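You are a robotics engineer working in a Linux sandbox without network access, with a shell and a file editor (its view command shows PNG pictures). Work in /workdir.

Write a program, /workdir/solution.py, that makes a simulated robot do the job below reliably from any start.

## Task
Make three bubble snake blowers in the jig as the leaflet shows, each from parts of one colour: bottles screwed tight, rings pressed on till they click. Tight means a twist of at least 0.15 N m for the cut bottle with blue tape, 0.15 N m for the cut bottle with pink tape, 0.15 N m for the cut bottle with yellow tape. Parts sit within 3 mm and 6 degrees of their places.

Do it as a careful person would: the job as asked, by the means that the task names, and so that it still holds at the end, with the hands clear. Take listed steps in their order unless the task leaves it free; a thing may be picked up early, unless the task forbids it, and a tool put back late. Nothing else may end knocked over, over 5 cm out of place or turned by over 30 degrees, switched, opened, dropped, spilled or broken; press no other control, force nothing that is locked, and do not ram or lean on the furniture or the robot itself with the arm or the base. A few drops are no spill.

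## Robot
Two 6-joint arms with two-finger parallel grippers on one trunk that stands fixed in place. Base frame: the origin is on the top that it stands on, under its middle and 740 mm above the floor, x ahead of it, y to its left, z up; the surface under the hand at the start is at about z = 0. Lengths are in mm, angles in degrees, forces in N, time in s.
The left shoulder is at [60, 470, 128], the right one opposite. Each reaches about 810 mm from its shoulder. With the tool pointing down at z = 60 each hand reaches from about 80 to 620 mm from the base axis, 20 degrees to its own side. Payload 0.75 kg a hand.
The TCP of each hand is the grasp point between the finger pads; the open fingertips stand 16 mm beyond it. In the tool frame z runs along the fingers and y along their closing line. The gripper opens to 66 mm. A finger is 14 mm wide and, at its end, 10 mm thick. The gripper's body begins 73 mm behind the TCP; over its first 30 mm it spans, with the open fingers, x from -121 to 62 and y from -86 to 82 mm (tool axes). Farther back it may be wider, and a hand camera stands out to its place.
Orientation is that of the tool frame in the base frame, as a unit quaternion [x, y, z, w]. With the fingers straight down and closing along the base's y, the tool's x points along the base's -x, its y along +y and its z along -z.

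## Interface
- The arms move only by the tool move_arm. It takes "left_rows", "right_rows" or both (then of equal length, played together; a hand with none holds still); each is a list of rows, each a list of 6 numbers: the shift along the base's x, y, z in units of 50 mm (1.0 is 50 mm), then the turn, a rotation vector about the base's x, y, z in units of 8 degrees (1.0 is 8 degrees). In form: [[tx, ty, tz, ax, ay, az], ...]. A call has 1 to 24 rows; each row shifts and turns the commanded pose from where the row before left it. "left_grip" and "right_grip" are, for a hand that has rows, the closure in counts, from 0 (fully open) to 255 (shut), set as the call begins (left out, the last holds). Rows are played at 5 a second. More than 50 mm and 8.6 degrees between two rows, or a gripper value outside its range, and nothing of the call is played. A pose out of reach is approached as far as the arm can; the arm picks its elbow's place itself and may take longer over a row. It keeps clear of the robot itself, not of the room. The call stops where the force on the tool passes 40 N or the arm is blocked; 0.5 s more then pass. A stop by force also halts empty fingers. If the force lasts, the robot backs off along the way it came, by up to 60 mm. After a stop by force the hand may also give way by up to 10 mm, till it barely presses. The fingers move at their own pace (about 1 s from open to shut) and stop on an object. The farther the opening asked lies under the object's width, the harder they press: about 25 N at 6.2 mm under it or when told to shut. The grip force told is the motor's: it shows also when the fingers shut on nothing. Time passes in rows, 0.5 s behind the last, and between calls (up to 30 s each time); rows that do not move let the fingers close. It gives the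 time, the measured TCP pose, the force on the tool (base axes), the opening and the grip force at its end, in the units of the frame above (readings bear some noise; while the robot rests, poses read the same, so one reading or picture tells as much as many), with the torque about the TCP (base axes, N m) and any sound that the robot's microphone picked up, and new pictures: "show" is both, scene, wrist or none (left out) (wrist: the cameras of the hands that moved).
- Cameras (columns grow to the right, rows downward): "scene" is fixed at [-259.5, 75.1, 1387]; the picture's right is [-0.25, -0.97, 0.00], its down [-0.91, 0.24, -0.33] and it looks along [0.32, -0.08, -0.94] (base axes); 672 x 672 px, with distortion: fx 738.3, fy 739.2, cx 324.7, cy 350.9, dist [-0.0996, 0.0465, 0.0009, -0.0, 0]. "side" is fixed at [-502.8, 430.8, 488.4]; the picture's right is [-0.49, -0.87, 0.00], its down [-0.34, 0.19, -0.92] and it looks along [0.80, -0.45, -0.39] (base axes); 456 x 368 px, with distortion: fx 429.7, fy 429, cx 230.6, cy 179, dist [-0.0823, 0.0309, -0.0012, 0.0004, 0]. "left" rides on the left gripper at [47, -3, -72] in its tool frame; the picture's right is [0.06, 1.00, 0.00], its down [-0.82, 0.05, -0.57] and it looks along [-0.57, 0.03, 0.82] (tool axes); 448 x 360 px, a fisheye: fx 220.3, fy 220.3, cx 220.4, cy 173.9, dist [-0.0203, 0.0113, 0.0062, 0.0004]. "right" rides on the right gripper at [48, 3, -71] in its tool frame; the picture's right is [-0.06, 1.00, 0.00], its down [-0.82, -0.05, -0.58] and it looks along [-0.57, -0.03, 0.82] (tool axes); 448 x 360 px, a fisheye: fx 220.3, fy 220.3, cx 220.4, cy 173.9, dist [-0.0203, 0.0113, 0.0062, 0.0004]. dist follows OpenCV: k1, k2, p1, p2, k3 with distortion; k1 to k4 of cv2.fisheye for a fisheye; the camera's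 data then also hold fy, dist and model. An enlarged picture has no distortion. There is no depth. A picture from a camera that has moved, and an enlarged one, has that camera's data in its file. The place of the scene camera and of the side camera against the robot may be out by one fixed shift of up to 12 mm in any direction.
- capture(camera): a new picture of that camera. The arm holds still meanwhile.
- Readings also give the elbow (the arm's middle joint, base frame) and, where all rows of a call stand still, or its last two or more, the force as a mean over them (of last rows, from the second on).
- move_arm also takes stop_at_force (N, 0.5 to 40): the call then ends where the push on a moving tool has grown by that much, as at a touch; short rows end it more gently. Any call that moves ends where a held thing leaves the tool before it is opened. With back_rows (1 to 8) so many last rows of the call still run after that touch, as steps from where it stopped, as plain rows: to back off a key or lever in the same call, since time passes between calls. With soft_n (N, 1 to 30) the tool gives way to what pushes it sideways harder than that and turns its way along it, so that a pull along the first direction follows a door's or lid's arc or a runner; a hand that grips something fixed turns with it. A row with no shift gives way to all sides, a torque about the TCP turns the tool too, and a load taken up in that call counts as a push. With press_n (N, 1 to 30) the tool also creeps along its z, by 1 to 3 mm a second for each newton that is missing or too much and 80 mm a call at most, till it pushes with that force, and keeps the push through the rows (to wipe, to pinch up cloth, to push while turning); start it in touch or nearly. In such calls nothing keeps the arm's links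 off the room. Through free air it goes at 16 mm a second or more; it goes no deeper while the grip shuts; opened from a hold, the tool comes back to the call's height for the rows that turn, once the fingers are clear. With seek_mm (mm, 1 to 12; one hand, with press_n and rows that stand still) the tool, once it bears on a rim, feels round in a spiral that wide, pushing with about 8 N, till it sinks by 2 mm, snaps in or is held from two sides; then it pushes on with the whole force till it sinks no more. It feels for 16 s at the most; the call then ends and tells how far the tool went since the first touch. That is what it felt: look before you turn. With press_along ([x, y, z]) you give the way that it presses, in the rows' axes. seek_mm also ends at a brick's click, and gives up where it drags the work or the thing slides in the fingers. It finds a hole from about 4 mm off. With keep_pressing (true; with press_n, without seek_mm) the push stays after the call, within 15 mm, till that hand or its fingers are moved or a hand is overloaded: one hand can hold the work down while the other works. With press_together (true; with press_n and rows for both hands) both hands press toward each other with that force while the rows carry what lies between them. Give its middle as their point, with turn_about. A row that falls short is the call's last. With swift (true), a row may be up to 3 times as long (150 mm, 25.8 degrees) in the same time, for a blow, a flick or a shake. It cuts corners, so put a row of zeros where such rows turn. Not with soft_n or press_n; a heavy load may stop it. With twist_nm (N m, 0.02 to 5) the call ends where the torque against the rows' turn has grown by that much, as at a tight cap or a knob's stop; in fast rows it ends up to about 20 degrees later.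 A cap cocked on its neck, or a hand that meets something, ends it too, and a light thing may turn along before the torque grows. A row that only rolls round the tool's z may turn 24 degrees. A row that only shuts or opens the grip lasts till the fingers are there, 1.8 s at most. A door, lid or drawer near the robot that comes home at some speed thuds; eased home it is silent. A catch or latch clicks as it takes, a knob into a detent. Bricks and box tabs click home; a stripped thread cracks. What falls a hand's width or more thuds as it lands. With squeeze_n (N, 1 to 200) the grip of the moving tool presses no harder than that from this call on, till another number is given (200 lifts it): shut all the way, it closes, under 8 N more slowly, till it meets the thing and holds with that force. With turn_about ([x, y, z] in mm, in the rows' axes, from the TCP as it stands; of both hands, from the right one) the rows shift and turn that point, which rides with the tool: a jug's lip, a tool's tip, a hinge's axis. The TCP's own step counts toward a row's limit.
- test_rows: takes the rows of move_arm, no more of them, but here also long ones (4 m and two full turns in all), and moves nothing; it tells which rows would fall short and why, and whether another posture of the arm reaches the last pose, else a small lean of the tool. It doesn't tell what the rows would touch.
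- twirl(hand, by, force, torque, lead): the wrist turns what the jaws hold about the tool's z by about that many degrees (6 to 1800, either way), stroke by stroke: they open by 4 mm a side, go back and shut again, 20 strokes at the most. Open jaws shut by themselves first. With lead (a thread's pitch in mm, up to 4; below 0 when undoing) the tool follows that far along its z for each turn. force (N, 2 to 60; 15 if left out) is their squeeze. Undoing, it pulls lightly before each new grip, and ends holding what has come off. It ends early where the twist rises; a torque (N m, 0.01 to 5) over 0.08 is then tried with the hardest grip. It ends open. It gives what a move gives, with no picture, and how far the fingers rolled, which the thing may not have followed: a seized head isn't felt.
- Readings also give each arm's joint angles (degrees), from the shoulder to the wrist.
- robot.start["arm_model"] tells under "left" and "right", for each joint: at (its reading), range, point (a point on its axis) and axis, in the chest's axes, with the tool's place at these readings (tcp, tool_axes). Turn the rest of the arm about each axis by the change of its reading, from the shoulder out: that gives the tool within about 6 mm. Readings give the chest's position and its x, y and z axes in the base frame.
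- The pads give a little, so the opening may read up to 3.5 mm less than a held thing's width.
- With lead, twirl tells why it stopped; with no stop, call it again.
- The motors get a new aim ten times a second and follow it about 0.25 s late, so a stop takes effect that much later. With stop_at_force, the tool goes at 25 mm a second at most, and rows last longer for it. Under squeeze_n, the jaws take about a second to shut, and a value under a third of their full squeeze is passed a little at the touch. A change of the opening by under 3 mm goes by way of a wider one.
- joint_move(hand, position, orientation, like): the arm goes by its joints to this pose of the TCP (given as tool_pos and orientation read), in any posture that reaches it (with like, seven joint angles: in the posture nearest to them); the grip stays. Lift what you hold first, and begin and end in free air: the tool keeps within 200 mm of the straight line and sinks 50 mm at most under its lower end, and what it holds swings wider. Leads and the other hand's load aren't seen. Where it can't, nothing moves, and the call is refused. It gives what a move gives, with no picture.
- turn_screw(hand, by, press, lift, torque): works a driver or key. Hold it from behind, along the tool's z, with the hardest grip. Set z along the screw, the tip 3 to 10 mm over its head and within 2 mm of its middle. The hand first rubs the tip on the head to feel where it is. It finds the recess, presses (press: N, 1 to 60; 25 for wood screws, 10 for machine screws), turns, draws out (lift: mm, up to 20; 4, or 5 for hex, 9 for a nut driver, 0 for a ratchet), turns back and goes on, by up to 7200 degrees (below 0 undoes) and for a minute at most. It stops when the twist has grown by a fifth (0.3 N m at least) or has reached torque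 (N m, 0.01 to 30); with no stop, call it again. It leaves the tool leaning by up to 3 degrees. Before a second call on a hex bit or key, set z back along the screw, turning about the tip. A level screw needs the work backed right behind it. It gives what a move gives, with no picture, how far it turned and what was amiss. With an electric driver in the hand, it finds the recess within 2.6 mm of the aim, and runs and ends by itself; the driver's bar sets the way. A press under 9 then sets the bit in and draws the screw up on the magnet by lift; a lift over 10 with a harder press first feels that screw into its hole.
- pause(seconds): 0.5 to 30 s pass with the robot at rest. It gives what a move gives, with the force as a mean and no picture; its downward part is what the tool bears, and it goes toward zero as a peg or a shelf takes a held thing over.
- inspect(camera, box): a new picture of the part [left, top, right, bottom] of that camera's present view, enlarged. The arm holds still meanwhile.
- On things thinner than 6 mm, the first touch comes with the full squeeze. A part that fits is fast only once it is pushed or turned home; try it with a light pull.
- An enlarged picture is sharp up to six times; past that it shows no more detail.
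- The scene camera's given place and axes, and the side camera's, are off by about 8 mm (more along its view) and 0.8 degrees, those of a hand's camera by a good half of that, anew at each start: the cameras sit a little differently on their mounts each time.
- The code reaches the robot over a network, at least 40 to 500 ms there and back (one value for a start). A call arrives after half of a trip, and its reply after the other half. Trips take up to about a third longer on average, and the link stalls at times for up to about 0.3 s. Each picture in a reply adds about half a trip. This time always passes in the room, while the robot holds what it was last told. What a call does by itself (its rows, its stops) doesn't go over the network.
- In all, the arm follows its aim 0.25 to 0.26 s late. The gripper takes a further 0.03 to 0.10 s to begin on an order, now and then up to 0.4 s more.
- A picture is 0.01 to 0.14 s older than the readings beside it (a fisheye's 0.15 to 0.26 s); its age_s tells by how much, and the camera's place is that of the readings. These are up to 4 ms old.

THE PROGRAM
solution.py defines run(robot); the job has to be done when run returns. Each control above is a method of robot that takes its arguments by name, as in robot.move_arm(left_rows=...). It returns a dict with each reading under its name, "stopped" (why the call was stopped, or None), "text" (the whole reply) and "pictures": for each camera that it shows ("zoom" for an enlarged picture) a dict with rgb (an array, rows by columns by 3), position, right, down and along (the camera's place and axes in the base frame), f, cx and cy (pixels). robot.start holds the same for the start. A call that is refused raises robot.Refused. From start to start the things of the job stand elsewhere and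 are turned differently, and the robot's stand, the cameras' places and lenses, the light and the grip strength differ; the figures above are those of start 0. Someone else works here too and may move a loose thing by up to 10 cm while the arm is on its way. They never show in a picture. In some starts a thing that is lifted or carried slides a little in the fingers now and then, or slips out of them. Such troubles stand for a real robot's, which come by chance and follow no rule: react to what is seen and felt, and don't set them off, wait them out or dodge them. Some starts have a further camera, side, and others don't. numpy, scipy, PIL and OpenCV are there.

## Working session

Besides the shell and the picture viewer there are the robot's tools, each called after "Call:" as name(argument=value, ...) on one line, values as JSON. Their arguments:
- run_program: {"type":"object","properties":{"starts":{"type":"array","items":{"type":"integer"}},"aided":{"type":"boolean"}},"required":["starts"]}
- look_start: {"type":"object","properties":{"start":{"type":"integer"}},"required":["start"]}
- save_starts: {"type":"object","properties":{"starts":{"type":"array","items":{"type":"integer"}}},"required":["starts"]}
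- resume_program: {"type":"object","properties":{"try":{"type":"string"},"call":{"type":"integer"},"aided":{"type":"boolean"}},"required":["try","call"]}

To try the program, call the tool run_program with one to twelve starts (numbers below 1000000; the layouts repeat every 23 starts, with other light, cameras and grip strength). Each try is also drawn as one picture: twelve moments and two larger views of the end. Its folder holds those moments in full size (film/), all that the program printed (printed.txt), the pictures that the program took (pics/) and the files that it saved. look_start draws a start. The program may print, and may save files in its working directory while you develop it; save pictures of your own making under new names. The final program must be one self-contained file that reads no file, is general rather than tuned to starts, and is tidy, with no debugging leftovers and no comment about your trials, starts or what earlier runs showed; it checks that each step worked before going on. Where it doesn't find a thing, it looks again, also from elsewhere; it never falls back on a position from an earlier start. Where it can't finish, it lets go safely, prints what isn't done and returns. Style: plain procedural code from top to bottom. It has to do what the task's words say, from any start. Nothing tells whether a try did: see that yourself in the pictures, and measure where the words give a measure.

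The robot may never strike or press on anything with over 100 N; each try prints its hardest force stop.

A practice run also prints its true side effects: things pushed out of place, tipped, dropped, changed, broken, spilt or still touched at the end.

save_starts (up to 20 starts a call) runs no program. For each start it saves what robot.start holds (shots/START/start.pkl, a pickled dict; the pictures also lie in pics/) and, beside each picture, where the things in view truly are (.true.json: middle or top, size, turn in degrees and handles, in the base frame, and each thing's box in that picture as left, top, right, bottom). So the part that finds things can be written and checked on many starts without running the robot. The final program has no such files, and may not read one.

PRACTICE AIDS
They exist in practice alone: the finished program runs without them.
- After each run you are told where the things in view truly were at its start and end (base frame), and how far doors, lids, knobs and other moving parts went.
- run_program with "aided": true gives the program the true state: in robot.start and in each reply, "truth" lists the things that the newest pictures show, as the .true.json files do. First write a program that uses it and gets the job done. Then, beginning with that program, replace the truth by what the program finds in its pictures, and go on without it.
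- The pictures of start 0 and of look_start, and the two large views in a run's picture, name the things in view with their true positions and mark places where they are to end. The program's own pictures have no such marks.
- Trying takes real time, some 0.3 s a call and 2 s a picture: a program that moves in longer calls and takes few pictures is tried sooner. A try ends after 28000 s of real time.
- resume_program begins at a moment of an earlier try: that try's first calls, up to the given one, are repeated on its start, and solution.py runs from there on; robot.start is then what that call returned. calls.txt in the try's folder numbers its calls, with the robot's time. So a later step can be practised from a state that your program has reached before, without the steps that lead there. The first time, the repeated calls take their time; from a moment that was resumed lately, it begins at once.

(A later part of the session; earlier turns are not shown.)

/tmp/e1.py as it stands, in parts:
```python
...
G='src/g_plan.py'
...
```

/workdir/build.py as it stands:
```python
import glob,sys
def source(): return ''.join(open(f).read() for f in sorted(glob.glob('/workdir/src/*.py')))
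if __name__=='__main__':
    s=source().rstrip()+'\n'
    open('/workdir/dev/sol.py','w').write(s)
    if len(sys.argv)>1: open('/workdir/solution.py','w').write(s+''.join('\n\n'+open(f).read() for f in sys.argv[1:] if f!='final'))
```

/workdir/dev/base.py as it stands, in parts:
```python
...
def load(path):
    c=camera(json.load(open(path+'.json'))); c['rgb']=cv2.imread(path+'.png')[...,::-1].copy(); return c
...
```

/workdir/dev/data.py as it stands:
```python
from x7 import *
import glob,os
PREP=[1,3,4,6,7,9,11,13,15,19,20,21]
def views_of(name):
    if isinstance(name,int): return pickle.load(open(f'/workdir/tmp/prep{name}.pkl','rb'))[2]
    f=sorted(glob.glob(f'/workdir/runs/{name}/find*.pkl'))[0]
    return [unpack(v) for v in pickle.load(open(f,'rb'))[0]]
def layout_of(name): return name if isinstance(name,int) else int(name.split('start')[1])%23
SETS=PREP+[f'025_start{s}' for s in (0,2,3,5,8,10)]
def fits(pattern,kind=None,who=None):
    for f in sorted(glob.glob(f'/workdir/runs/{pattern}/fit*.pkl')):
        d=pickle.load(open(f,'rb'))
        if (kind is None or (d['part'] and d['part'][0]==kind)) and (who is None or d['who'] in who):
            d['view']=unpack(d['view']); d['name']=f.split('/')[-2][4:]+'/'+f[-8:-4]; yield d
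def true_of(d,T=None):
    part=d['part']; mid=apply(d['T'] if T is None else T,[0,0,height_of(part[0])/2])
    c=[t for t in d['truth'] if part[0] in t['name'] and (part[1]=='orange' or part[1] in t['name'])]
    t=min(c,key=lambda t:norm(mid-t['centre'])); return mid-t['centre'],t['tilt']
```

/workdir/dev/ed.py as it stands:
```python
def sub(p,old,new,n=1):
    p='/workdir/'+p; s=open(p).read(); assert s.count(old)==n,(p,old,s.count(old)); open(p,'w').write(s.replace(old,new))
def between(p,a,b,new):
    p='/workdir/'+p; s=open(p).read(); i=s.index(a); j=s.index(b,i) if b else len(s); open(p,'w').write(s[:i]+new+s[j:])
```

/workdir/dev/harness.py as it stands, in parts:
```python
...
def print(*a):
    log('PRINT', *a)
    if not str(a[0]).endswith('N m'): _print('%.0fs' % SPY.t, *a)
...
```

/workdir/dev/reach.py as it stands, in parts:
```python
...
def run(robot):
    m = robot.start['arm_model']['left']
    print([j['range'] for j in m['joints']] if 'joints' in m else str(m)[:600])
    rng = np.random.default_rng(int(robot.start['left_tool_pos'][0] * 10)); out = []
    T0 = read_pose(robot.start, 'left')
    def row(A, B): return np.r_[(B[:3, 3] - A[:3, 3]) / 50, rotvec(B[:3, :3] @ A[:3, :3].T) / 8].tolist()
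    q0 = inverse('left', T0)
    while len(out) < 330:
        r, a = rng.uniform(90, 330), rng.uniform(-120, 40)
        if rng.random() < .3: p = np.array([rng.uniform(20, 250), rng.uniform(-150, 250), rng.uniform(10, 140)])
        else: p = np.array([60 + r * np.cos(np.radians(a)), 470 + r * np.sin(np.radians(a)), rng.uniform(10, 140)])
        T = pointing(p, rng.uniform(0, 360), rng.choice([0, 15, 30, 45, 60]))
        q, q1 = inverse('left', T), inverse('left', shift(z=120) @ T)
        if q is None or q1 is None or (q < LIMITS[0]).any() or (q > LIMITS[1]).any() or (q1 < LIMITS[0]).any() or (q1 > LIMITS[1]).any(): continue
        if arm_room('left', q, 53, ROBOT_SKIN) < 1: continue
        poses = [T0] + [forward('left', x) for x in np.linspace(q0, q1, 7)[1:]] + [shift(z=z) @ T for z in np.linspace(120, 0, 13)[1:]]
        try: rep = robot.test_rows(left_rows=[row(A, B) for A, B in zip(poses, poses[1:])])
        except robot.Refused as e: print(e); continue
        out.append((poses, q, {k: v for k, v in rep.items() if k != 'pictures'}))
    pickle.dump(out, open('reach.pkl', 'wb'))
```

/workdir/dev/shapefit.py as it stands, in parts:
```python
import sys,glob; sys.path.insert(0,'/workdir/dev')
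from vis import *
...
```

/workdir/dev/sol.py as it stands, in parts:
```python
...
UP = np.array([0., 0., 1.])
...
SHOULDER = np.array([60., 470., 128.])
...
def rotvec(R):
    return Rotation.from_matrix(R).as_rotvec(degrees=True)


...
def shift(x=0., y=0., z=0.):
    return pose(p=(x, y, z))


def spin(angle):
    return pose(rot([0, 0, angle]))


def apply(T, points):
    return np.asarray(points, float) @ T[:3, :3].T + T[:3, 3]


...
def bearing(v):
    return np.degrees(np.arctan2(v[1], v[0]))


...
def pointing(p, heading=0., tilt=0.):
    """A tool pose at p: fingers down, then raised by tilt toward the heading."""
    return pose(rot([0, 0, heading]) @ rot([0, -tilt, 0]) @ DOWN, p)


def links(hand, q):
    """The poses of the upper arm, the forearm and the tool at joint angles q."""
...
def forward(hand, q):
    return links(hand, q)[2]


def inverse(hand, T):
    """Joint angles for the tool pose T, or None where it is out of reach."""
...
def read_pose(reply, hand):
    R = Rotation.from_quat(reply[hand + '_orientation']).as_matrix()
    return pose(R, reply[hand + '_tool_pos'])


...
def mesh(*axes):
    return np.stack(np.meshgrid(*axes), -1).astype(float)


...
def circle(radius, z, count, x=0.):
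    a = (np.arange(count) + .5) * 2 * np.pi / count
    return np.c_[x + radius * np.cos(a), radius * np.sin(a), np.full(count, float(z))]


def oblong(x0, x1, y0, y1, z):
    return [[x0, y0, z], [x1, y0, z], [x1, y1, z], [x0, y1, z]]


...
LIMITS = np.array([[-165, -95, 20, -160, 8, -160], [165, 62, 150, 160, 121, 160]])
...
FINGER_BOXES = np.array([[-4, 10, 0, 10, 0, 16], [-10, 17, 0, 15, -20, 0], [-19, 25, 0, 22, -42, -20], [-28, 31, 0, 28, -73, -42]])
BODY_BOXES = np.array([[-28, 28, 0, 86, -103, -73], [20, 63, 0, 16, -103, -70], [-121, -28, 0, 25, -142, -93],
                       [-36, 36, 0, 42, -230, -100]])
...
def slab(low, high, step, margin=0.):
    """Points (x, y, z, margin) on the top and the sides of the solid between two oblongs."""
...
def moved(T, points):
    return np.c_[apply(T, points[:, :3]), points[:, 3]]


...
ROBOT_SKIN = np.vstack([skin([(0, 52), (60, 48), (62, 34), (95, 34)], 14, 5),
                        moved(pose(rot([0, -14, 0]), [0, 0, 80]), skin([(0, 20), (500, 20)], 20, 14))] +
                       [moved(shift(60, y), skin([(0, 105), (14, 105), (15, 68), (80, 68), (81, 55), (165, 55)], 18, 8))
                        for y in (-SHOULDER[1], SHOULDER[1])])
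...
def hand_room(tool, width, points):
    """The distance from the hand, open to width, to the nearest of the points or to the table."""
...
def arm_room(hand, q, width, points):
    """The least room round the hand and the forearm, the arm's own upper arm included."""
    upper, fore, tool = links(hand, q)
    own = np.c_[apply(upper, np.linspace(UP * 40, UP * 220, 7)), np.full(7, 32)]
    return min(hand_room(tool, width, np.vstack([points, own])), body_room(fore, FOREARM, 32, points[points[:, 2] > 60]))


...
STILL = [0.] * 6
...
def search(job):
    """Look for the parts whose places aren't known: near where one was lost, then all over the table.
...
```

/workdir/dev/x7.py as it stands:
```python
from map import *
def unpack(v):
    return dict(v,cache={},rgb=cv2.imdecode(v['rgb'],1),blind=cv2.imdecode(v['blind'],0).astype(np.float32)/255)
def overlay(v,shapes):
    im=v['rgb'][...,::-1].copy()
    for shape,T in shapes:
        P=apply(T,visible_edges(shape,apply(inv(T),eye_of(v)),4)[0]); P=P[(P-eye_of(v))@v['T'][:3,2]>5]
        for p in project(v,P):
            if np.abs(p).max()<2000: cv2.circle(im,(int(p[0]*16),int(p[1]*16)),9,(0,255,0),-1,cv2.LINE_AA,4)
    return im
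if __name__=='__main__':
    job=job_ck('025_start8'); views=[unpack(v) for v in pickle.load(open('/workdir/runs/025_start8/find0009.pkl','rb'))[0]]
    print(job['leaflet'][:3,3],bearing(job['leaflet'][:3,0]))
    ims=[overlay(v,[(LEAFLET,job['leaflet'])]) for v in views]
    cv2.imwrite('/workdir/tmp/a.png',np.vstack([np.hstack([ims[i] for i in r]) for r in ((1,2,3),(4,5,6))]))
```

Call:
run_program(starts=[26], aided=true)

```text
start 26: the program ran to its end; ended at 31 s after 330 calls; force stops 0; side effects: none; picture: runs/028_start26/film.png
truly, at the start (base frame, mm): blue mouthpiece middle [272.0, 294.0, 22.0], turned -103.0 degrees; one-way valve middle [93.0, 315.0, 13.0], turned 2.0 degrees; blue terry hood middle [281.0, -516.0, 11.0], turned 43.0 degrees; pink mouthpiece middle [166.0, 385.0, 22.0], turned 178.0 degrees; one-way valve middle [215.0, 132.0, 13.0], turned -113.0 degrees; pink terry hood middle [159.0, 19.0, 11.0], turned 54.0 degrees; yellow mouthpiece middle [155.0, 217.0, 22.0], turned -26.0 degrees; one-way valve middle [380.0, -6.0, 13.0], turned -43.0 degrees; yellow terry hood middle [188.0, -226.0, 11.0], turned 47.0 degrees; cut bottle with blue tape middle [156.0, 160.0, 24.0], turned -66.0 degrees; blue clamp ring middle [426.0, -188.0, 7.0], turned 141.0 degrees; cut bottle with pink tape middle [344.0, 366.0, 58.0], turned -65.0 degrees; pink clamp ring middle [326.0, -406.0, 7.0], turned 138.0 degrees; cut bottle with yellow tape middle [305.0, 250.0, 24.0], turned 94.0 degrees; yellow clamp ring middle [140.0, -83.0, 7.0], turned -37.0 degrees; peg board middle [426.0, 241.0, 17.0], turned -91.0 degrees
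truly, at the end (base frame, mm): blue mouthpiece middle [272.0, 294.0, 22.0], turned -103.0 degrees; one-way valve middle [93.0, 315.0, 13.0], turned 2.0 degrees; blue terry hood middle [281.0, -516.0, 11.0], turned 43.0 degrees; pink mouthpiece middle [166.0, 385.0, 22.0], turned 178.0 degrees; one-way valve middle [215.0, 132.0, 13.0], turned -113.0 degrees; pink terry hood middle [159.0, 19.0, 11.0], turned 54.0 degrees; yellow mouthpiece middle [155.0, 217.0, 22.0], turned -26.0 degrees; one-way valve middle [380.0, -6.0, 13.0], turned -43.0 degrees; yellow terry hood middle [188.0, -226.0, 11.0], turned 47.0 degrees; cut bottle with blue tape middle [156.0, 160.0, 24.0], turned -66.0 degrees; blue clamp ring middle [426.0, -188.0, 7.0], turned 141.0 degrees; cut bottle with pink tape middle [344.0, 366.0, 58.0], turned -65.0 degrees; pink clamp ring middle [326.0, -406.0, 7.0], turned 138.0 degrees; cut bottle with yellow tape middle [305.0, 250.0, 24.0], turned 94.0 degrees; yellow clamp ring middle [140.0, -83.0, 7.0], turned -37.0 degrees; peg board middle [426.0, 241.0, 17.0], turned -91.0 degrees
{'at': [14.17, -6.19, 0.0, 90.52, -0.03, 96.48, 14.0], 'range': [[-175.0, 175.0], [-104.0, 70.0], [0.0, 0.0], [2.0, 178.0], [-175.0, 175.0], [-105.0, 126.0], [-175.0, 175.0]], 'point': [[60.0, 470.0, -48.0], [60.0, 470.0, 0.0], [60.0, 470.0, 0.0], [86.0, 463.4, 304.7], [279.0, 414.7, 324.5], [375.5, 390.3, 334.3], [374.1, 390.8, 229.6]], 'axis': [[0.0, 0.0, -1.0], [0.2448, 0.9696, 0.0], [0.0, 0.0, 0.0], [0.2448, 0.9696, 0.0], [-0.9648, 0.2436, -0.0988], [0.2448, 0.9696, 0.0006], [0.0136, -0.004, 0.9999]], 'slides': [False, False, False, False, False, False, False], 'tcp': [372.8, 391.1, 134.6]
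```

```bash
cd /workdir && cat > /tmp/q.py <<'E'
import sys; sys.path.insert(0,'/workdir/dev')
from data import *
import collections,re
out=pickle.load(open('/workdir/runs/028_start26/reach.pkl','rb'))
C=collections.Counter(re.sub(r'[-\d.]+','#',o[2]['text'])[:230] for o in out)
for k,v in C.most_common(8): print(v,k)
print([o[2] for o in out if 'short' in o[2]['text']][0])
E
python3 /tmp/q.py
```

```text
326 every row is in reach
2 left hand would fall short: row # (row #: the arm would meet the robot's body; short by # mm and # degrees; no clear posture reaches the last pose from here; it does with the tool turned by [#, #, #] degrees about the base axes)
1 left hand would fall short: row #, # (row #: the arm would meet the robot's body; short by # mm and # degrees; no clear posture reaches the last pose from here)
1 left hand would fall short: row #, #, #, # (row #: the arm would meet the robot's body; short by # mm and # degrees; no clear posture reaches the last pose from here)
{'stopped': None, 'text': "left hand would fall short: row 17, 18 (row 17: the arm would meet the robot's body; short by 9.0 mm and 0.0 degrees; no clear posture reaches the last pose from here)", 'left hand would fall short': "row 17, 18 (row 17: the arm would meet the robot's body; short by 9.0 mm and 0.0 degrees; no clear posture reaches the last pose from here)", 'truth': [{'name': 'blue mouthpiece', 'centre': [272.0, 294.0, 22.0], 'size': [38.0, 44.0, 44.0], 'yaw': -103.0, 'tilt': 0, 'foot_top_z': [0.0, 44.0]}, {'name': 'one-way valve', 'centre': [93.0, 315.0, 13.0], 'size': [26.0, 26.0, 26.0], 'yaw': 2.0, 'tilt': 0, 'foot_top_z': [0.0, 26.0]}, {'name': 'blue terry hood', 'centre': [281.0, -516.0, 11.0], 'size': [56.0, 56.0, 22.0], 'yaw': 43.0, 'tilt': 0, 'foot_top_z': [0.0, 23.0]}, {'name':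 'pink mouthpiece', 'centre': [166.0, 385.0, 22.0], 'size': [38.0, 44.0, 44.0], 'yaw': 178.0, 'tilt': 0, 'foot_top_z': [0.0, 44.0]}, {'name': 'one-way valve', 'centre': [215.0, 132.0, 13.0], 'size': [26.0, 26.0, 26.0], 'yaw': -113.0, 'tilt': 0, 'foot_top_z': [0.0, 26.0]}, {'name': 'pink terry hood', 'centre': [159.0, 19.0, 11.0], 'size': [56.0, 56.0, 22.0], 'yaw': 54.0, 'tilt': 0, 'foot_top_z': [0.0, 23.0]}, {'name': 'yellow mouthpiece', 'centre': [155.0, 217.0, 22.0], 'size': [38.0, 44.0, 44.0], 'yaw': -26.0, 'tilt': 0, 'foot_top_z': [0.0, 44.0]}, {'name': 'one-way valve', 'centre': [380.0, -6.0, 13.0], 'size': [26.0, 26.0, 26.0], 'yaw': -43.0, 'tilt': 0, 'foot_top_z': [0.0, 26.0]}, {'name': 'yellow terry hood', 'centre': [188.0, -226.0, 11.0], 'size': [56.0, 56.0, 22.0], 'yaw': 47.0, 'tilt': 0, 'foot_top_z': [0.0, 23.0]}, {'name': 'cut bottle with blue tape', 'centre': [156.0, 160.0, 24.0], 'size': [48.0, 48.0, 116.0], 'yaw': -66.0, 'tilt': 90, 'foot_top_z': [-10.0, 58.0]}, {'name': 'blue clamp ring', 'centre': [426.0, -188.0, 7.0], 'size': [59.0, 59.0, 14.0], 'yaw': 141.0, 'tilt': 0, 'foot_top_z': [0.0, 14.0]}, {'name': 'cut bottle with pink tape', 'centre': [344.0, 366.0, 58.0], 'size': [48.0, 48.0, 116.0], 'yaw': -65.0, 'tilt': 0, 'foot_top_z': [0.0, 116.0]}, {'name': 'pink clamp ring', 'centre': [326.0, -406.0, 7.0], 'size': [59.0, 59.0, 14.0], 'yaw': 138.0, 'tilt': 0, 'foot_top_z': [0.0, 14.0]}, {'name': 'cut bottle with yellow tape', 'centre': [305.0, 250.0, 24.0], 'size': [48.0, 48.0, 116.0], 'yaw': 94.0, 'tilt': 90, 'foot_top_z': [0.0, 49.0]}, {'name': 'yellow clamp ring', 'centre': [140.0, -83.0, 7.0], 'size': [59.0, 59.0, 14.0], 'yaw': -37.0, 'tilt': 0, 'foot_top_z': [0.0, 14.0]}, {'name': 'peg board', 'centre': [426.0, 241.0, 17.0], 'size': [250.0, 70.0, 34.0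], 'yaw': -91.0, 'tilt': 0, 'foot_top_z': [0.0, 34.0]}]}
```

```bash
cd /workdir && cat > /tmp/q.py <<'E'
import sys; sys.path.insert(0,'/workdir/dev')
from data import *
import collections,re
out=pickle.load(open('/workdir/runs/028_start26/reach.pkl','rb'))
def desc(T):
    q=inverse('left',T); up,fo,to=links('left',q)
    L=inv(shift(*SHOULDER)@spin(-q[0]))
    cam=apply(L@T,[[-75,0,-118],[-121,0,-118]])
    return 'tcp %s q %s room %.0f tcpL %s D405 %s'%(T[:3,3].round(),q.round(),arm_room('left',q,53,ROBOT_SKIN),apply(L,T[:3,3]).round(),cam.round().tolist())
for poses,q,rep in out:
    if 'short' in rep['text']:
        k=int(re.search(r'row (\d+)',rep['text'])[1]); print(k,re.search(r'short by \S+',rep['text'])[0],desc(poses[k]))
for f in ['26/ck_43','26/ck_68','36/ck_200']:
    job,n=pickle.load(open('/workdir/runs/027_start%s.pkl'%f,'rb')); a=job['arms']['left']
    T=read_pose(a['reply'],'left'); print(f,desc(shift(z=-47)@T)); print('   ',desc(shift(z=-97)@T))
ok=[(q[2],poses[-1]) for poses,q,rep in out if 'short' not in rep['text']]
for e,T in sorted(ok,key=lambda x:-x[0])[:12]: print('ok',desc(T))
E
python3 /tmp/q.py
```

```text
17 short by 9.0 tcp [175. 416.  89.] q [ 41. -32. 148. -10.  76. 143.] room 3 tcpL [123.  34. -39.] D405 [[91.0, 61.0, 95.0], [58.0, 90.0, 107.0]]
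15 short by 9.0 tcp [179. 539.  89.] q [ -74.  -15.  147.   29.   85. -150.] room 3 tcpL [ 99. -95. -39.] D405 [[122.0, -75.0, 98.0], [98.0, -97.0, 130.0]]
18 short by 7.0 tcp [ 36. 349.  95.] q [  68.  -11.  142.   20.   90. -159.] room 10 tcpL [103. -68. -33.] D405 [[130.0, -53.0, 103.0], [102.0, -69.0, 136.0]]
18 short by 6.0 tcp [226. 471.  18.] q [ 27.  -5. 149. -26.  60. 148.] room 4 tcpL [ 148.   77. -110.] D405 [[144.0, 81.0, 30.0], [118.0, 112.0, 53.0]]
26/ck_43 tcp [173. 383. 105.] q [ 66. -21. 142. -20.  85. 154.] room 27 tcpL [125.  69. -23.] D405 [[118.0, 61.0, 116.0], [85.0, 82.0, 141.0]]
    tcp [173. 383.  55.] q [ 66. -13. 147. -21.  73. 158.] room 13 tcpL [125.  69. -73.] D405 [[118.0, 61.0, 66.0], [85.0, 82.0, 91.0]]
26/ck_68 tcp [169. 392.  99.] q [  16.  -19.  141.   13.   85. -147.] room 24 tcpL [126. -44. -29.] D405 [[127.0, -59.0, 110.0], [96.0, -84.0, 132.0]]
    tcp [169. 392.  49.] q [  16.  -11.  146.   13.   73. -150.] room 11 tcpL [126. -44. -79.] D405 [[127.0, -59.0, 60.0], [96.0, -84.0, 82.0]]
36/ck_200 tcp [ 91. 339. 106.] q [107. -25. 144. -20.  84. 142.] room 15 tcpL [116.  68. -22.] D405 [[114.0, 74.0, 118.0], [86.0, 102.0, 141.0]]
    tcp [ 91. 339.  56.] q [107. -17. 150. -21.  72. 147.] room 7 tcpL [116.  68. -72.] D405 [[114.0, 74.0, 68.0], [86.0, 102.0, 91.0]]
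ok tcp [151. 215.  72.] q [101. -13. 150. -63.  50. 121.] room 30 tcpL [234. 136. -56.] D405 [[226.0, 107.0, 80.0], [235.0, 138.0, 113.0]]
ok tcp [271. 412. 101.] q [ -25.  -21.  150.   50.   67. -122.] room 30 tcpL [ 168. -141.  -27.] D405 [[171.0, -111.0, 110.0], [168.0, -143.0, 142.0]]
ok tcp [363. 386.  70.] q [ -16.    0.  149.   87.   56. -144.] room 30 tcpL [ 267. -166.  -58.] D405 [[248.0, -104.0, 66.0], [255.0, -126.0, 106.0]]
ok tcp [166. 146.  57.] q [  98.    4.  149. -102.   50.  149.] room 30 tcpL [307. 149. -71.] D405 [[274.0, 93.0, 53.0], [286.0, 113.0, 93.0]]
ok tcp [256. 324.  80.] q [ 58. -23. 149. -38.  47.  88.] room 30 tcpL [227.  89. -48.] D405 [[230.0, 95.0, 92.0], [248.0, 130.0, 115.0]]
ok tcp [245. 591.  52.] q [  5.  -6. 148. -50.  63. 139.] room 30 tcpL [174. 136. -76.] D405 [[182.0, 107.0, 60.0], [173.0, 138.0, 93.0]]
ok tcp [270. 497.  57.] q [ -35.  -16.  148.   36.   57. -119.] room 30 tcpL [187. -99. -71.] D405 [[186.0, -105.0, 69.0], [182.0, -145.0, 92.0]]
ok tcp [294. 414.  44.] q [  6. -17. 148.  14.  38. -45.] room 30 tcpL [238. -30. -84.] D405 [[273.0, -54.0, 49.0], [309.0, -79.0, 61.0]]
ok tcp [ 61. 201.  18.] q [  70.   -4.  148.   51.   37. -111.] room 4 tcpL [ 252.  -93. -110.] D405 [[255.0, -99.0, 30.0], [269.0, -136.0, 53.0]]
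ok tcp [120. 340. 103.] q [  65.  -39.  148.   -0.   71. -127.] room 8 tcpL [143.   0. -25.] D405 [[98.0, -60.0, 93.0], [70.0, -97.0, 93.0]]
ok tcp [255. 366.  23.] q [ 42. -11. 147. -22.  44. 100.] room 10 tcpL [ 215.   51. -105.] D405 [[219.0, 93.0, 28.0], [224.0, 137.0, 40.0]]
ok tcp [ 38. 203.  33.] q [115.  -8. 147. -48.  39. 105.] room 19 tcpL [252.  92. -95.] D405 [[254.0, 98.0, 44.0], [269.0, 135.0, 67.0]]
```

```bash
cd /workdir && python3 - <<'E'
import sys; sys.path.insert(0,'dev')
from ed import *
sub('dev/reach.py',"    print([j['range'] for j in m['joints']] if 'joints' in m else str(m)[:600])\n","")
sub('dev/reach.py',"len(out) < 330","len(out) < 1500")
sub('dev/reach.py',"rng.uniform(90, 330)","rng.uniform(90, 240)")
sub('dev/reach.py',"rng.random() < .3: p = np.array([rng.uniform(20, 250), rng.uniform(-150, 250), rng.uniform(10, 140)])","rng.random() < .25: p = np.array([rng.uniform(-20, 170), rng.uniform(-120, 170), rng.uniform(10, 140)])")
sub('dev/reach.py',"rng.uniform(10, 140)])\n        T","rng.uniform(10, 100)])\n        T")
sub('dev/reach.py',"if arm_room('left', q, 53, ROBOT_SKIN) < 1: continue","if arm_room('left', q1, 66, ROBOT_SKIN) < 1 or not -5 < arm_room('left', q, 66, ROBOT_SKIN) < 30 + (rng.random() < .3): continue")
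sub('dev/reach.py',"{k: v for k, v in rep.items() if k != 'pictures'}","rep['text']")
sub('dev/reach.py',"or (q > LIMITS[1]).any() or (q1","or (q > LIMITS[1] + [0, 0, 8, 0, 0, 0]).any() or (q1")
E
python3 build.py dev/reach.py
```

```text
(no output)
```

Call:
run_program(starts=[26], aided=true)

```text
start 26: the program ran to its end; ended at 147 s after 1500 calls; force stops 0; side effects: none; picture: runs/029_start26/film.png
truly, at the start (base frame, mm): blue mouthpiece middle [272.0, 294.0, 22.0], turned -103.0 degrees; one-way valve middle [93.0, 315.0, 13.0], turned 2.0 degrees; blue terry hood middle [281.0, -516.0, 11.0], turned 43.0 degrees; pink mouthpiece middle [166.0, 385.0, 22.0], turned 178.0 degrees; one-way valve middle [215.0, 132.0, 13.0], turned -113.0 degrees; pink terry hood middle [159.0, 19.0, 11.0], turned 54.0 degrees; yellow mouthpiece middle [155.0, 217.0, 22.0], turned -26.0 degrees; one-way valve middle [380.0, -6.0, 13.0], turned -43.0 degrees; yellow terry hood middle [188.0, -226.0, 11.0], turned 47.0 degrees; cut bottle with blue tape middle [156.0, 160.0, 24.0], turned -66.0 degrees; blue clamp ring middle [426.0, -188.0, 7.0], turned 141.0 degrees; cut bottle with pink tape middle [344.0, 366.0, 58.0], turned -65.0 degrees; pink clamp ring middle [326.0, -406.0, 7.0], turned 138.0 degrees; cut bottle with yellow tape middle [305.0, 250.0, 24.0], turned 94.0 degrees; yellow clamp ring middle [140.0, -83.0, 7.0], turned -37.0 degrees; peg board middle [426.0, 241.0, 17.0], turned -91.0 degrees
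truly, at the end (base frame, mm): blue mouthpiece middle [272.0, 294.0, 22.0], turned -103.0 degrees; one-way valve middle [93.0, 315.0, 13.0], turned 2.0 degrees; blue terry hood middle [281.0, -516.0, 11.0], turned 43.0 degrees; pink mouthpiece middle [166.0, 385.0, 22.0], turned 178.0 degrees; one-way valve middle [215.0, 132.0, 13.0], turned -113.0 degrees; pink terry hood middle [159.0, 19.0, 11.0], turned 54.0 degrees; yellow mouthpiece middle [155.0, 217.0, 22.0], turned -26.0 degrees; one-way valve middle [380.0, -6.0, 13.0], turned -43.0 degrees; yellow terry hood middle [188.0, -226.0, 11.0], turned 47.0 degrees; cut bottle with blue tape middle [156.0, 160.0, 24.0], turned -66.0 degrees; blue clamp ring middle [426.0, -188.0, 7.0], turned 141.0 degrees; cut bottle with pink tape middle [344.0, 366.0, 58.0], turned -65.0 degrees; pink clamp ring middle [326.0, -406.0, 7.0], turned 138.0 degrees; cut bottle with yellow tape middle [305.0, 250.0, 24.0], turned 94.0 degrees; yellow clamp ring middle [140.0, -83.0, 7.0], turned -37.0 degrees; peg board middle [426.0, 241.0, 17.0], turned -91.0 degrees
```

```bash
cd /workdir && cat > /tmp/q.py <<'E'
import sys; sys.path.insert(0,'/workdir/dev')
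from data import *
import collections,re
out=pickle.load(open('/workdir/runs/029_start26/reach.pkl','rb'))
rows=[]
def feats(T):
    q=inverse('left',T); up,fo,to=links('left',q)
    arm=lambda P:np.c_[P,np.zeros(len(P))]
    boxes=np.vstack([FINGER_BOXES + np.array([0, 0, 1, 1, 0, 0]) * 33, BODY_BOXES]); c,h=(boxes[:,1::2]+boxes[:,::2])/2,(boxes[:,1::2]-boxes[:,::2])/2
    def d(P):
        P=apply(inv(T),P); P[:,1]=np.abs(P[:,1]); G=norm(np.maximum(np.abs(P[:,None]-c)-h,0),axis=-1); return G.min(),G.min(0).argmin(),G.min(1).argmin()
    return q,d(apply(up,np.linspace(UP*0,UP*300,16))),d(SHOULDER+np.linspace(-UP*120,UP*0,7)),d(np.linspace(UP*0,UP*300,16)),arm_room('left',q,66,ROBOT_SKIN)
bad=[];good=[]
for poses,q,text in out:
    if 'short' in text:
        k=int(re.search(r'row (\d+)',text)[1])
        if k>7: bad.append((feats(poses[k]),poses[k],text)); good.append((feats(poses[k-1]),poses[k-1]))
    else: good.append((feats(poses[-1]),poses[-1]))
print(len(bad),len(good),collections.Counter(re.search(r': ([a-z][^;]*);',b[2][30:])[1] for b in bad))
pickle.dump((bad,good),open('/tmp/reach.pkl','wb'))
for f,T,t in sorted(bad,key=lambda b:-b[0][4])[:22]: print(T[:3,3].round(),f[0].round(),'upper %.0f box%d k%d'%f[1],'base %.0f box%d k%d'%f[2],'mast %.0f box%d k%d'%f[3],'room %.0f'%f[4])
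for name,i in (('upper',1),('base',2),('mast',3)):
    for box in range(8):
        g=[f[i][0] for f,_ in good if f[i][1]==box]
        if len(g)>5: print(name,box,len(g),np.percentile(g,[0,2,10]).round())
E
python3 /tmp/q.py
```

```text
323 1499 Counter({"the arm would meet the robot's body": 323})
[206. 482.  78.] [ 15. -14. 141. -14.  80. 157.] upper 105 box3 k0 base 105 box3 k6 mast 418 box4 k8 room 30
[134. 335.  86.] [  49.  -25.  144.   10.   73. -145.] upper 100 box3 k0 base 100 box3 k6 mast 275 box4 k8 room 30
[207. 482.  85.] [ -23.  -14.  140.   13.   82. -158.] upper 110 box6 k4 base 110 box2 k5 mast 462 box6 k11 room 30
[ -9. 331.  90.] [  82.   -8.  141.   26.   86. -152.] upper 102 box4 k1 base 104 box3 k6 mast 199 box7 k11 room 30
[194. 547.  86.] [-17. -25. 144. -10.  73. 144.] upper 99 box3 k0 base 99 box3 k6 mast 493 box4 k8 room 30
[193. 385.  82.] [   7.  -16.  143.   20.   77. -146.] upper 98 box4 k0 base 98 box4 k6 mast 368 box6 k11 room 30
[178. 393.  91.] [ 42. -26. 144.  -6.  76. 158.] upper 85 box6 k3 base 101 box6 k6 mast 332 box4 k9 room 30
[163. 348.  84.] [  20.   -4.  138.   23.   86. -156.] upper 115 box2 k0 base 114 box2 k5 mast 343 box0 k4 room 30
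[200. 414.  82.] [ -11.   -6.  140.   24.   86. -155.] upper 103 box3 k0 base 102 box2 k5 mast 433 box6 k12 room 30
[192. 400.  90.] [   4.  -17.  142.   18.   81. -149.] upper 98 box3 k0 base 98 box3 k6 mast 381 box6 k12 room 30
[203. 521.  85.] [  1. -15. 140. -16.  81. 154.] upper 107 box3 k0 base 107 box3 k6 mast 462 box4 k8 room 30
[195. 525.  87.] [ -33.  -26.  144.    8.   74. -151.] upper 98 box3 k0 base 98 box3 k6 mast 466 box6 k10 room 30
[170. 366.  88.] [  20.  -16.  141.   18.   80. -150.] upper 101 box3 k0 base 101 box3 k6 mast 348 box6 k11 room 30
[ 93. 335.  87.] [  67.  -27.  145.    7.   75. -156.] upper 85 box6 k3 base 99 box3 k6 mast 248 box4 k9 room 30
[142. 367.  90.] [  42.  -28.  145.    6.   77. -159.] upper 78 box6 k3 base 96 box3 k6 mast 308 box4 k9 room 30
[141. 339.  91.] [  29.   -6.  137.   22.   89. -156.] upper 110 box2 k0 base 110 box2 k6 mast 311 box4 k8 room 30
[ 46. 318.  90.] [131.  -9. 141. -26.  86. 153.] upper 99 box4 k1 base 101 box3 k6 mast 219 box4 k7 room 30
[ 13. 330.  90.] [119. -26. 144.  -8.  75. 152.] upper 99 box6 k3 base 102 box3 k6 mast 229 box4 k9 room 30
[120. 334.  86.] [  42.  -17.  143.   18.   80. -149.] upper 96 box3 k0 base 96 box3 k6 mast 278 box4 k8 room 29
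[209. 490.  89.] [ -42.   -8.  141.   25.   86. -154.] upper 101 box3 k0 base 101 box2 k5 mast 508 box6 k12 room 29
[181. 559.  88.] [ -71.   -8.  141.   25.   86. -154.] upper 101 box3 k0 base 101 box2 k5 mast 552 box0 k4 room 29
[214. 404.  50.] [ 23. -26. 151.  -0.  55. 133.] upper 94 box4 k0 base 94 box4 k6 mast 376 box4 k7 room 29
upper 2 44 [62. 64. 69.]
upper 3 56 [60. 60. 66.]
upper 4 871 [55. 65. 75.]
upper 5 125 [61. 66. 77.]
upper 6 225 [51. 57. 75.]
upper 7 178 [115. 156. 200.]
base 0 22 [129. 135. 154.]
base 2 60 [62. 64. 70.]
base 3 76 [60. 60. 66.]
base 4 969 [58. 66. 76.]
base 5 151 [61. 67. 78.]
base 6 153 [57. 63. 74.]
base 7 68 [115. 142. 188.]
mast 0 119 [29. 35. 63.]
mast 2 8 [21. 24. 34.]
mast 3 10 [21. 25. 38.]
mast 4 644 [ 2. 31. 51.]
mast 5 77 [ 3. 20. 47.]
mast 6 393 [ 8. 21. 65.]
mast 7 246 [ 0.  3. 26.]
```

```bash
cd /workdir && cat > /tmp/q.py <<'E'
import sys; sys.path.insert(0,'/workdir/dev')
from data import *
bad,good=pickle.load(open('/tmp/reach.pkl','rb'))
B=np.array([f[0] for f,_,_ in bad]); G=np.array([f[0] for f,_ in good]); rb=np.array([f[4] for f,_,_ in bad]); rg=np.array([f[4] for f,_ in good])
print('bad with room>1',(rb>1).sum())
# table: min elbow of failures by |roll| bin ; count good above
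for lo in range(0,160,15):
    b=B[(np.abs(B[:,5])>=lo)&(np.abs(B[:,5])<lo+15)&(rb>1)]; g=G[(np.abs(G[:,5])>=lo)&(np.abs(G[:,5])<lo+15)&(rg>1)]
    print(lo,len(b),len(g),'bad elbow',np.percentile(b[:,2],[0,10,50]).round() if len(b) else '','bad pitch',np.percentile(b[:,4],[0,50,100]).round() if len(b) else '','good elbow',np.percentile(g[:,2],[50,90,100]).round())
TB=np.array([T for _,T,_ in bad])[rb>1]; TG=np.array([T for _,T in good])[rg>1]; QB,QG=B[rb>1],G[rg>1]
UB=np.array([inv(links('left',q)[0]) for q in QB])@TB; UG=np.array([inv(links('left',q)[0]) for q in QG])@TG
best=[]
for p in mesh(np.arange(-200,101,20),[0],np.arange(-260,21,20)).reshape(-1,3):
    def dist(U):
        X=U[:,:3,:3]@p+U[:,:3,3]; return np.hypot(np.hypot(X[:,0],X[:,1]),X[:,2]-np.clip(X[:,2],0,300))
    b,g=dist(UB),dist(UG); t=np.percentile(b,90); best.append(((g<t).sum(),p,t,b.max()))
for x in sorted(best,key=lambda x:x[0])[:4]: print(x,len(UG))
E
python3 /tmp/q.py
```

```text
bad with room>1 261
0 0 55 bad elbow  bad pitch  good elbow [147. 155. 158.]
15 2 60 bad elbow [151. 152. 154.] bad pitch [51. 61. 70.] good elbow [146. 155. 158.]
30 4 71 bad elbow [152. 152. 153.] bad pitch [47. 65. 72.] good elbow [147. 154. 158.]
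45 9 72 bad elbow [149. 150. 152.] bad pitch [47. 57. 68.] good elbow [149. 156. 158.]
60 12 80 bad elbow [148. 149. 151.] bad pitch [40. 56. 66.] good elbow [147. 154. 157.]
75 9 81 bad elbow [149. 150. 152.] bad pitch [43. 56. 63.] good elbow [146. 154. 155.]
90 14 84 bad elbow [ 49. 147. 152.] bad pitch [48. 58. 82.] good elbow [147. 152. 157.]
105 17 123 bad elbow [147. 148. 152.] bad pitch [47. 59. 71.] good elbow [146. 154. 158.]
120 37 185 bad elbow [145. 146. 149.] bad pitch [48. 67. 78.] good elbow [145. 151. 157.]
135 84 295 bad elbow [142. 144. 148.] bad pitch [54. 74. 86.] good elbow [145. 152. 156.]
150 73 251 bad elbow [137. 141. 145.] bad pitch [69. 81. 90.] good elbow [140. 148. 157.]
(np.int64(422), array([ -40.,    0., -120.]), np.float64(187.59305794460718), np.float64(370.2423223100695)) 1357
(np.int64(427), array([ -40.,    0., -140.]), np.float64(194.0274441548101), np.float64(362.07369659796086)) 1357
(np.int64(430), array([-20.,   0., -80.]), np.float64(177.3267206490596), np.float64(390.3793130362465)) 1357
(np.int64(437), array([ -40.,    0., -100.]), np.float64(184.25831555214336), np.float64(379.29064408576505)) 1357
```

```bash
cd /workdir && cat >> /tmp/q.py <<'E'
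from scipy.optimize import minimize
keep=QB[:,2]>120; TB,QB=TB[keep],QB[keep]
frames={'upper':lambda q:links('left',q)[0],'waist':lambda q:shift(*SHOULDER)@spin(-q[0]),'base':lambda q:shift(*SHOULDER),'fore':lambda q:links('left',q)[1]}
rng=np.random.default_rng(0)
for name,fr in frames.items():
    UB=np.array([inv(fr(q)) for q in QB])@TB; UG=np.array([inv(fr(q)) for q in QG])@TG
    def d(U,x): return norm(U[:,:3,:3]@x[:3]+U[:,:3,3]-x[3:6],axis=1)-x[6]
    def loss(x): return np.logaddexp(0,d(UB,x)/3).clip(0,6).sum()+np.logaddexp(0,-d(UG,x)/3).clip(0,6).sum()+1e-4*(x[:6]**2).sum()
    res=[]
    for k in range(25):
        x=np.r_[rng.uniform(-100,100,2),rng.uniform(-200,0),rng.uniform(-60,60,2),rng.uniform(-100,200),0]; x[6]=np.median(d(UB,x))
        r=minimize(loss,x,method='BFGS'); res.append((r.fun,r.x))
    f,x=min(res,key=lambda r:r[0]); print(name,round(f),x,'missed',(d(UB,x)>0).sum(),'false',(d(UG,x)<0).sum())
E
python3 /tmp/q.py | tail -4
```

```text
upper 545 [  -2.4   -1.  -186.9   96.3   29.7  186.5  188.4] missed 222 false 60
waist 658 [  -6.7   -0.4  -39.5  -68.7    5.6 -165.2  265.9] missed 139 false 133
base 685 [  -7.4    1.1  -54.8   -0.7    2.5 -110.7  191.2] missed 145 false 119
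fore 680 [  -2.3   -0.3 -195.9  141.6   40.5  115.7  229.6] missed 260 false 0
```

```bash
cd /workdir && cat > /tmp/q.py <<'E'
import sys; sys.path.insert(0,'/workdir/dev')
from data import *
import re
out=pickle.load(open('/workdir/runs/029_start26/reach.pkl','rb'))
im=np.full((420,1260,3),255,np.uint8)
for poses,q,text in out:
    k=int(re.search(r'row (\d+)',text)[1]) if 'short' in text else None
    if k and k<=7: continue
    for T,c in ([(poses[k],(0,0,255))] if k else [(poses[-1],(0,160,0))]):
        q=inverse('left',T)
        if q[2]<128: continue
        for j,(x,y) in enumerate([((q[5]+165)/330,(q[2]-128)/32),((q[4]-10)/110,(q[2]-128)/32),((q[5]+165)/330,(q[4]-10)/110)]):
            cv2.circle(im,(int(j*420+x*410),int(410-y*400)),2,c,-1)
for j in (1,2): cv2.line(im,(j*420-4,0),(j*420-4,420),(0,0,0))
cv2.imwrite('/tmp/r.png',im)
E
python3 /tmp/q.py
```

```text
(no output)
```

View /tmp/r.png

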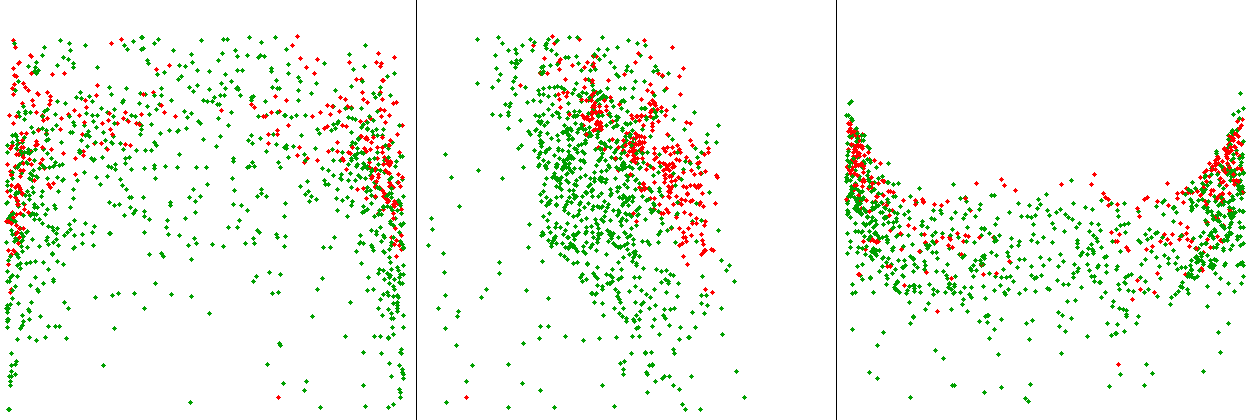

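```bash
cd /workdir && cat > /tmp/q.py <<'E'
import sys; sys.path.insert(0,'/workdir/dev')
from data import *
import re,collections
out=pickle.load(open('/workdir/runs/029_start26/reach.pkl','rb'))
for k,v in collections.Counter(re.sub(r'[-\d.]+(, [-\d.]+)*','#',o[2])[:250] for o in out).most_common(6): print(v,k)
G=[];B=[]
for poses,q,text in out:
    k=int(re.search(r'row (\d+)',text)[1]) if 'short' in text else None
    if k and k>7: B.append((inverse('left',poses[k]),poses[k],text))
    if not k: G+=[(inverse('left',T),T) for T in poses[7:]]
GQ=np.array([g[0] for g in G])
for q,T,text in B[:14]:
    i=norm((GQ-q)*[0,1,2,.5,1,.3],axis=1).argmin(); print('bad',q.round(),T[:3,3].round(),'good',GQ[i].round(),G[i][1][:3,3].round(),re.search(r'row [\d, ]+',text)[0][:22],re.search(r'short by \S+',text)[0])
E
python3 /tmp/q.py
```

```text
1176 every row is in reach
187 left hand would fall short: row # (row #: the arm would meet the robot's body; short by # mm and # degrees; no clear posture reaches the last pose from here; it does with the tool turned by [#] degrees about the base axes)
130 left hand would fall short: row # (row #: the arm would meet the robot's body; short by # mm and # degrees; no clear posture reaches the last pose from here)
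6 left hand would fall short: row # (row #: the arm would meet the robot's body; short by # mm and # degrees; another posture of the arm reaches the last pose)
1 left hand would fall short: row # (row #: the arm is stretched; short by # mm and # degrees; another posture of the arm reaches the last pose)
bad [  40.  -23.  145.   19.   82. -147.] [108. 347.  93.] good [  38.  -20.  144.   22.   79. -141.] [121. 327.  92.] row 18  short by 5.0
bad [-16. -36. 148.  -0.  68.  83.] [203. 510.  94.] good [ 82. -34. 146.  -0.  68.  96.] [ 82. 312.  96.] row 18  short by 5.0
bad [-33. -25. 151.  -0.  54.  67.] [204. 564.  49.] good [  5. -22. 149.  -0.  53.  70.] [240. 453.  48.] row 17, 18  short by 13.0
bad [119. -20. 147. -13.  63. 137.] [ 18. 311.  56.] good [ 20. -21. 148. -12.  64. 140.] [217. 452.  57.] row 17, 18  short by 6.0
bad [ 55. -22. 153.  -0.  48. 127.] [157. 332.  30.] good [ -2. -22. 153.  -0.  49. 141.] [230. 477.  32.] row 17, 18  short by 5.0
bad [ 31. -17. 156. -46.  68. 138.] [231. 523.  65.] good [123. -22. 155. -50.  66. 128.] [102. 277.  80.] row 15, 16, 17, 18  short by 11.0
bad [   6.  -31.  147.   13.   73. -130.] [191. 412.  90.] good [  65.  -31.  145.   15.   72. -118.] [ 80. 314.  99.] row 17, 18  short by 9.0
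bad [153. -15. 152. -40.  74. 141.] [ 12. 308.  73.] good [158. -14. 150. -37.  77. 143.] [ -2. 318.  78.] row 18  short by 8.0
bad [ 95. -16. 148. -29.  85. 149.] [148. 364.  90.] good [158. -18. 148. -37.  81. 140.] [ -2. 318.  98.] row 18  short by 6.0
bad [  41.   -2.  144.   29.   77. -155.] [ 96. 315.  52.] good [  82.    0.  142.   30.   76. -154.] [-15. 313.  51.] row 18  short by 9.0
bad [-26. -29. 151.  -0.  59. 114.] [205. 540.  63.] good [108. -27. 149.  -0.  58. 103.] [  7. 307.  65.] row 18  short by 5.0
bad [  18.  -35.  149.    7.   79. -155.] [153. 415.  91.] good [ -30.  -36.  149.   10.   79. -143.] [172. 495.  97.] row 17, 18  short by 9.0
bad [ -8. -14. 146. -25.  69. 140.] [198. 569.  59.] good [108. -14. 145. -26.  70. 139.] [ 90. 298.  63.] row 14, 15, 16, 17, 18 short by 4.0
bad [ 14. -34. 149.  -0.  65. -60.] [209. 433.  83.] good [ 53. -32. 148.  -0.  64. -64.] [156. 341.  82.] row 12, 13, 14, 15, 16 short by 11.0
```

```bash
cd /workdir && cat > /tmp/q.py <<'E'
import sys; sys.path.insert(0,'/workdir/dev')
from data import *
import re
out=pickle.load(open('/workdir/runs/029_start26/reach.pkl','rb'))
im=np.full((500,1500,3),255,np.uint8)
for poses,q,text in out:
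    k=int(re.search(r'row (\d+)',text)[1]) if 'short' in text else None
    if k and k<=7: continue
    T,c=(poses[k],(0,0,255)) if k else (poses[-1],(0,160,0))
    for j,z in enumerate((0,-55)):
        p=apply(T,[0,0,z]); r=norm(p[:2]-SHOULDER[:2])
        if r<260: cv2.circle(im,(int(j*500+(r-70)*2.5),int(490-p[2]*2.2)),2,c,-1)
    p=apply(T,[0,0,-55]); cv2.circle(im,(int(1250+(470-p[1])*.9),int(330-(p[0]-60)*1.1)),2,c,-1)
for j in (1,2): cv2.line(im,(j*500-4,0),(j*500-4,500),(0,0,0))
cv2.imwrite('/tmp/r.png',im)
E
python3 /tmp/q.py
```

```text
(no output)
```

View /tmp/r.png

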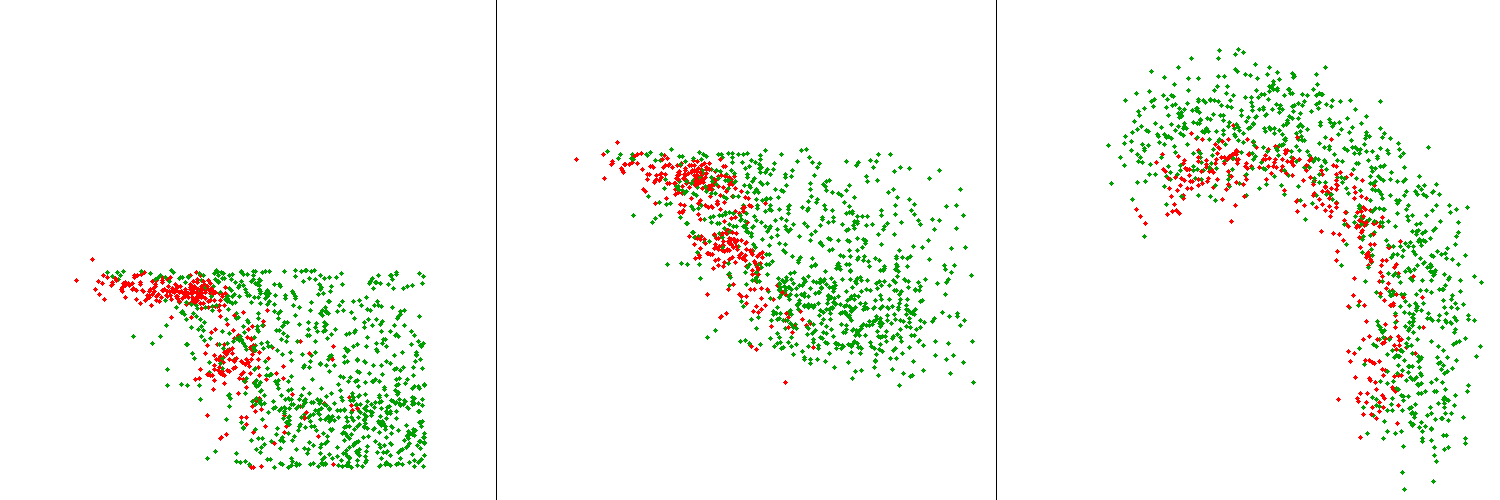

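```bash
cd /workdir && cat > /tmp/q.py <<'E'
import sys; sys.path.insert(0,'/workdir/dev')
from data import *
bad,good=pickle.load(open('/tmp/reach.pkl','rb'))
TB=[T for f,T,_ in bad if f[0][2]>120]; TG=[T for f,T in good if f[0][2]>120][::2]
for ax,ay,h in [(102,102,79),(102,102,60),(102,102,70),(90,90,79),(95,102,79),(110,102,79),(102,110,79)]:
    P=moved(shift(60,470),slab(np.array(oblong(-ax,ax,-ay,ay,0),float),np.array(oblong(-ax,ax,-ay,ay,h),float),7,0))
    b=np.array([hand_room(T,66,P) for T in TB]); g=np.array([hand_room(T,66,P) for T in TG])
    print(ax,ay,h,'bad',np.percentile(b,[10,50,90,97,100]),'good',np.percentile(g,[1,5,10,20,30]))
E
python3 /tmp/q.py
```

```text
102 102 79 bad [ 0.   0.   3.7  7.6 22.7] good [-2.   0.   0.   0.3  3. ]
102 102 60 bad [ 0.  10.6 16.9 19.6 26.7] good [-2.   0.   0.9  6.7 11.2]
102 102 70 bad [ 0.   2.9  8.1 10.6 22.7] good [-2.   0.   0.   4.3  8. ]
90 90 79 bad [ 0.   2.1 13.5 18.8 22.7] good [-2.   0.   0.3  3.4  7.5]
95 102 79 bad [ 0.   0.   7.8 12.6 22.7] good [-2.   0.   0.   1.1  4.3]
110 102 79 bad [ 0.   0.   1.   4.  22.7] good [-2.   0.   0.   0.   1.4]
102 110 79 bad [ 0.   0.   2.7  7.2 22.7] good [-2.  0.  0.  0.  2.]
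```

```bash
cd /workdir && grep -E "PLAN \('mouthpiece', 'pink'|PRINT" runs/025_start3/log.txt | head -5 | cut -c1-200; cat > dev/reach2.py <<'E'
import pickle
def run(robot):
    out = []
    for grip in (255, 0):
        rep = robot.move_arm(left_rows=[STILL] * 8, left_grip=grip)
        T0 = read_pose(robot.start, 'left'); q0 = inverse('left', T0)
        def row(A, B): return np.r_[(B[:3, 3] - A[:3, 3]) / 50, rotvec(B[:3, :3] @ A[:3, :3].T) / 8].tolist()
        for dx, dy in mesh(np.arange(-20, 181, 8), np.arange(-180, 1, 8)).reshape(-1, 2):
            if not 90 < np.hypot(dx, dy) < 215: continue
            T = pointing([60 + dx, 470 + dy, 16], bearing([dx, dy]))
            q1 = inverse('left', shift(z=130) @ T)
            poses = [T0] + [forward('left', x) for x in np.linspace(q0, q1, 5)[1:]] + [shift(z=z) @ T for z in np.linspace(130, 0, 14)[1:]]
            out.append((grip, dx, dy, robot.test_rows(left_rows=[row(A, B) for A, B in zip(poses, poses[1:])])['text']))
    pickle.dump(out, open('reach.pkl', 'wb'))
E
python3 build.py dev/reach2.py
```

```text
    PLAN ('mouthpiece', 'pink') at [166.9 382.3   1. ] lean [0. 0.] yaw -4.5 cost 4.2 left tilt 15 socket pink -> [303.  -52.9  12.6] lean [ 0.  -0.2] yaw -150.6 cpu 137
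PRINT the blue bottle has slipped in the fingers
PRINT pink bottle: turned by 744 degrees, to a twist of 0.38 N m
PRINT yellow bottle: turned by 816 degrees, to a twist of 0.43 N m
PRINT the blue bottle has slipped in the fingers
```

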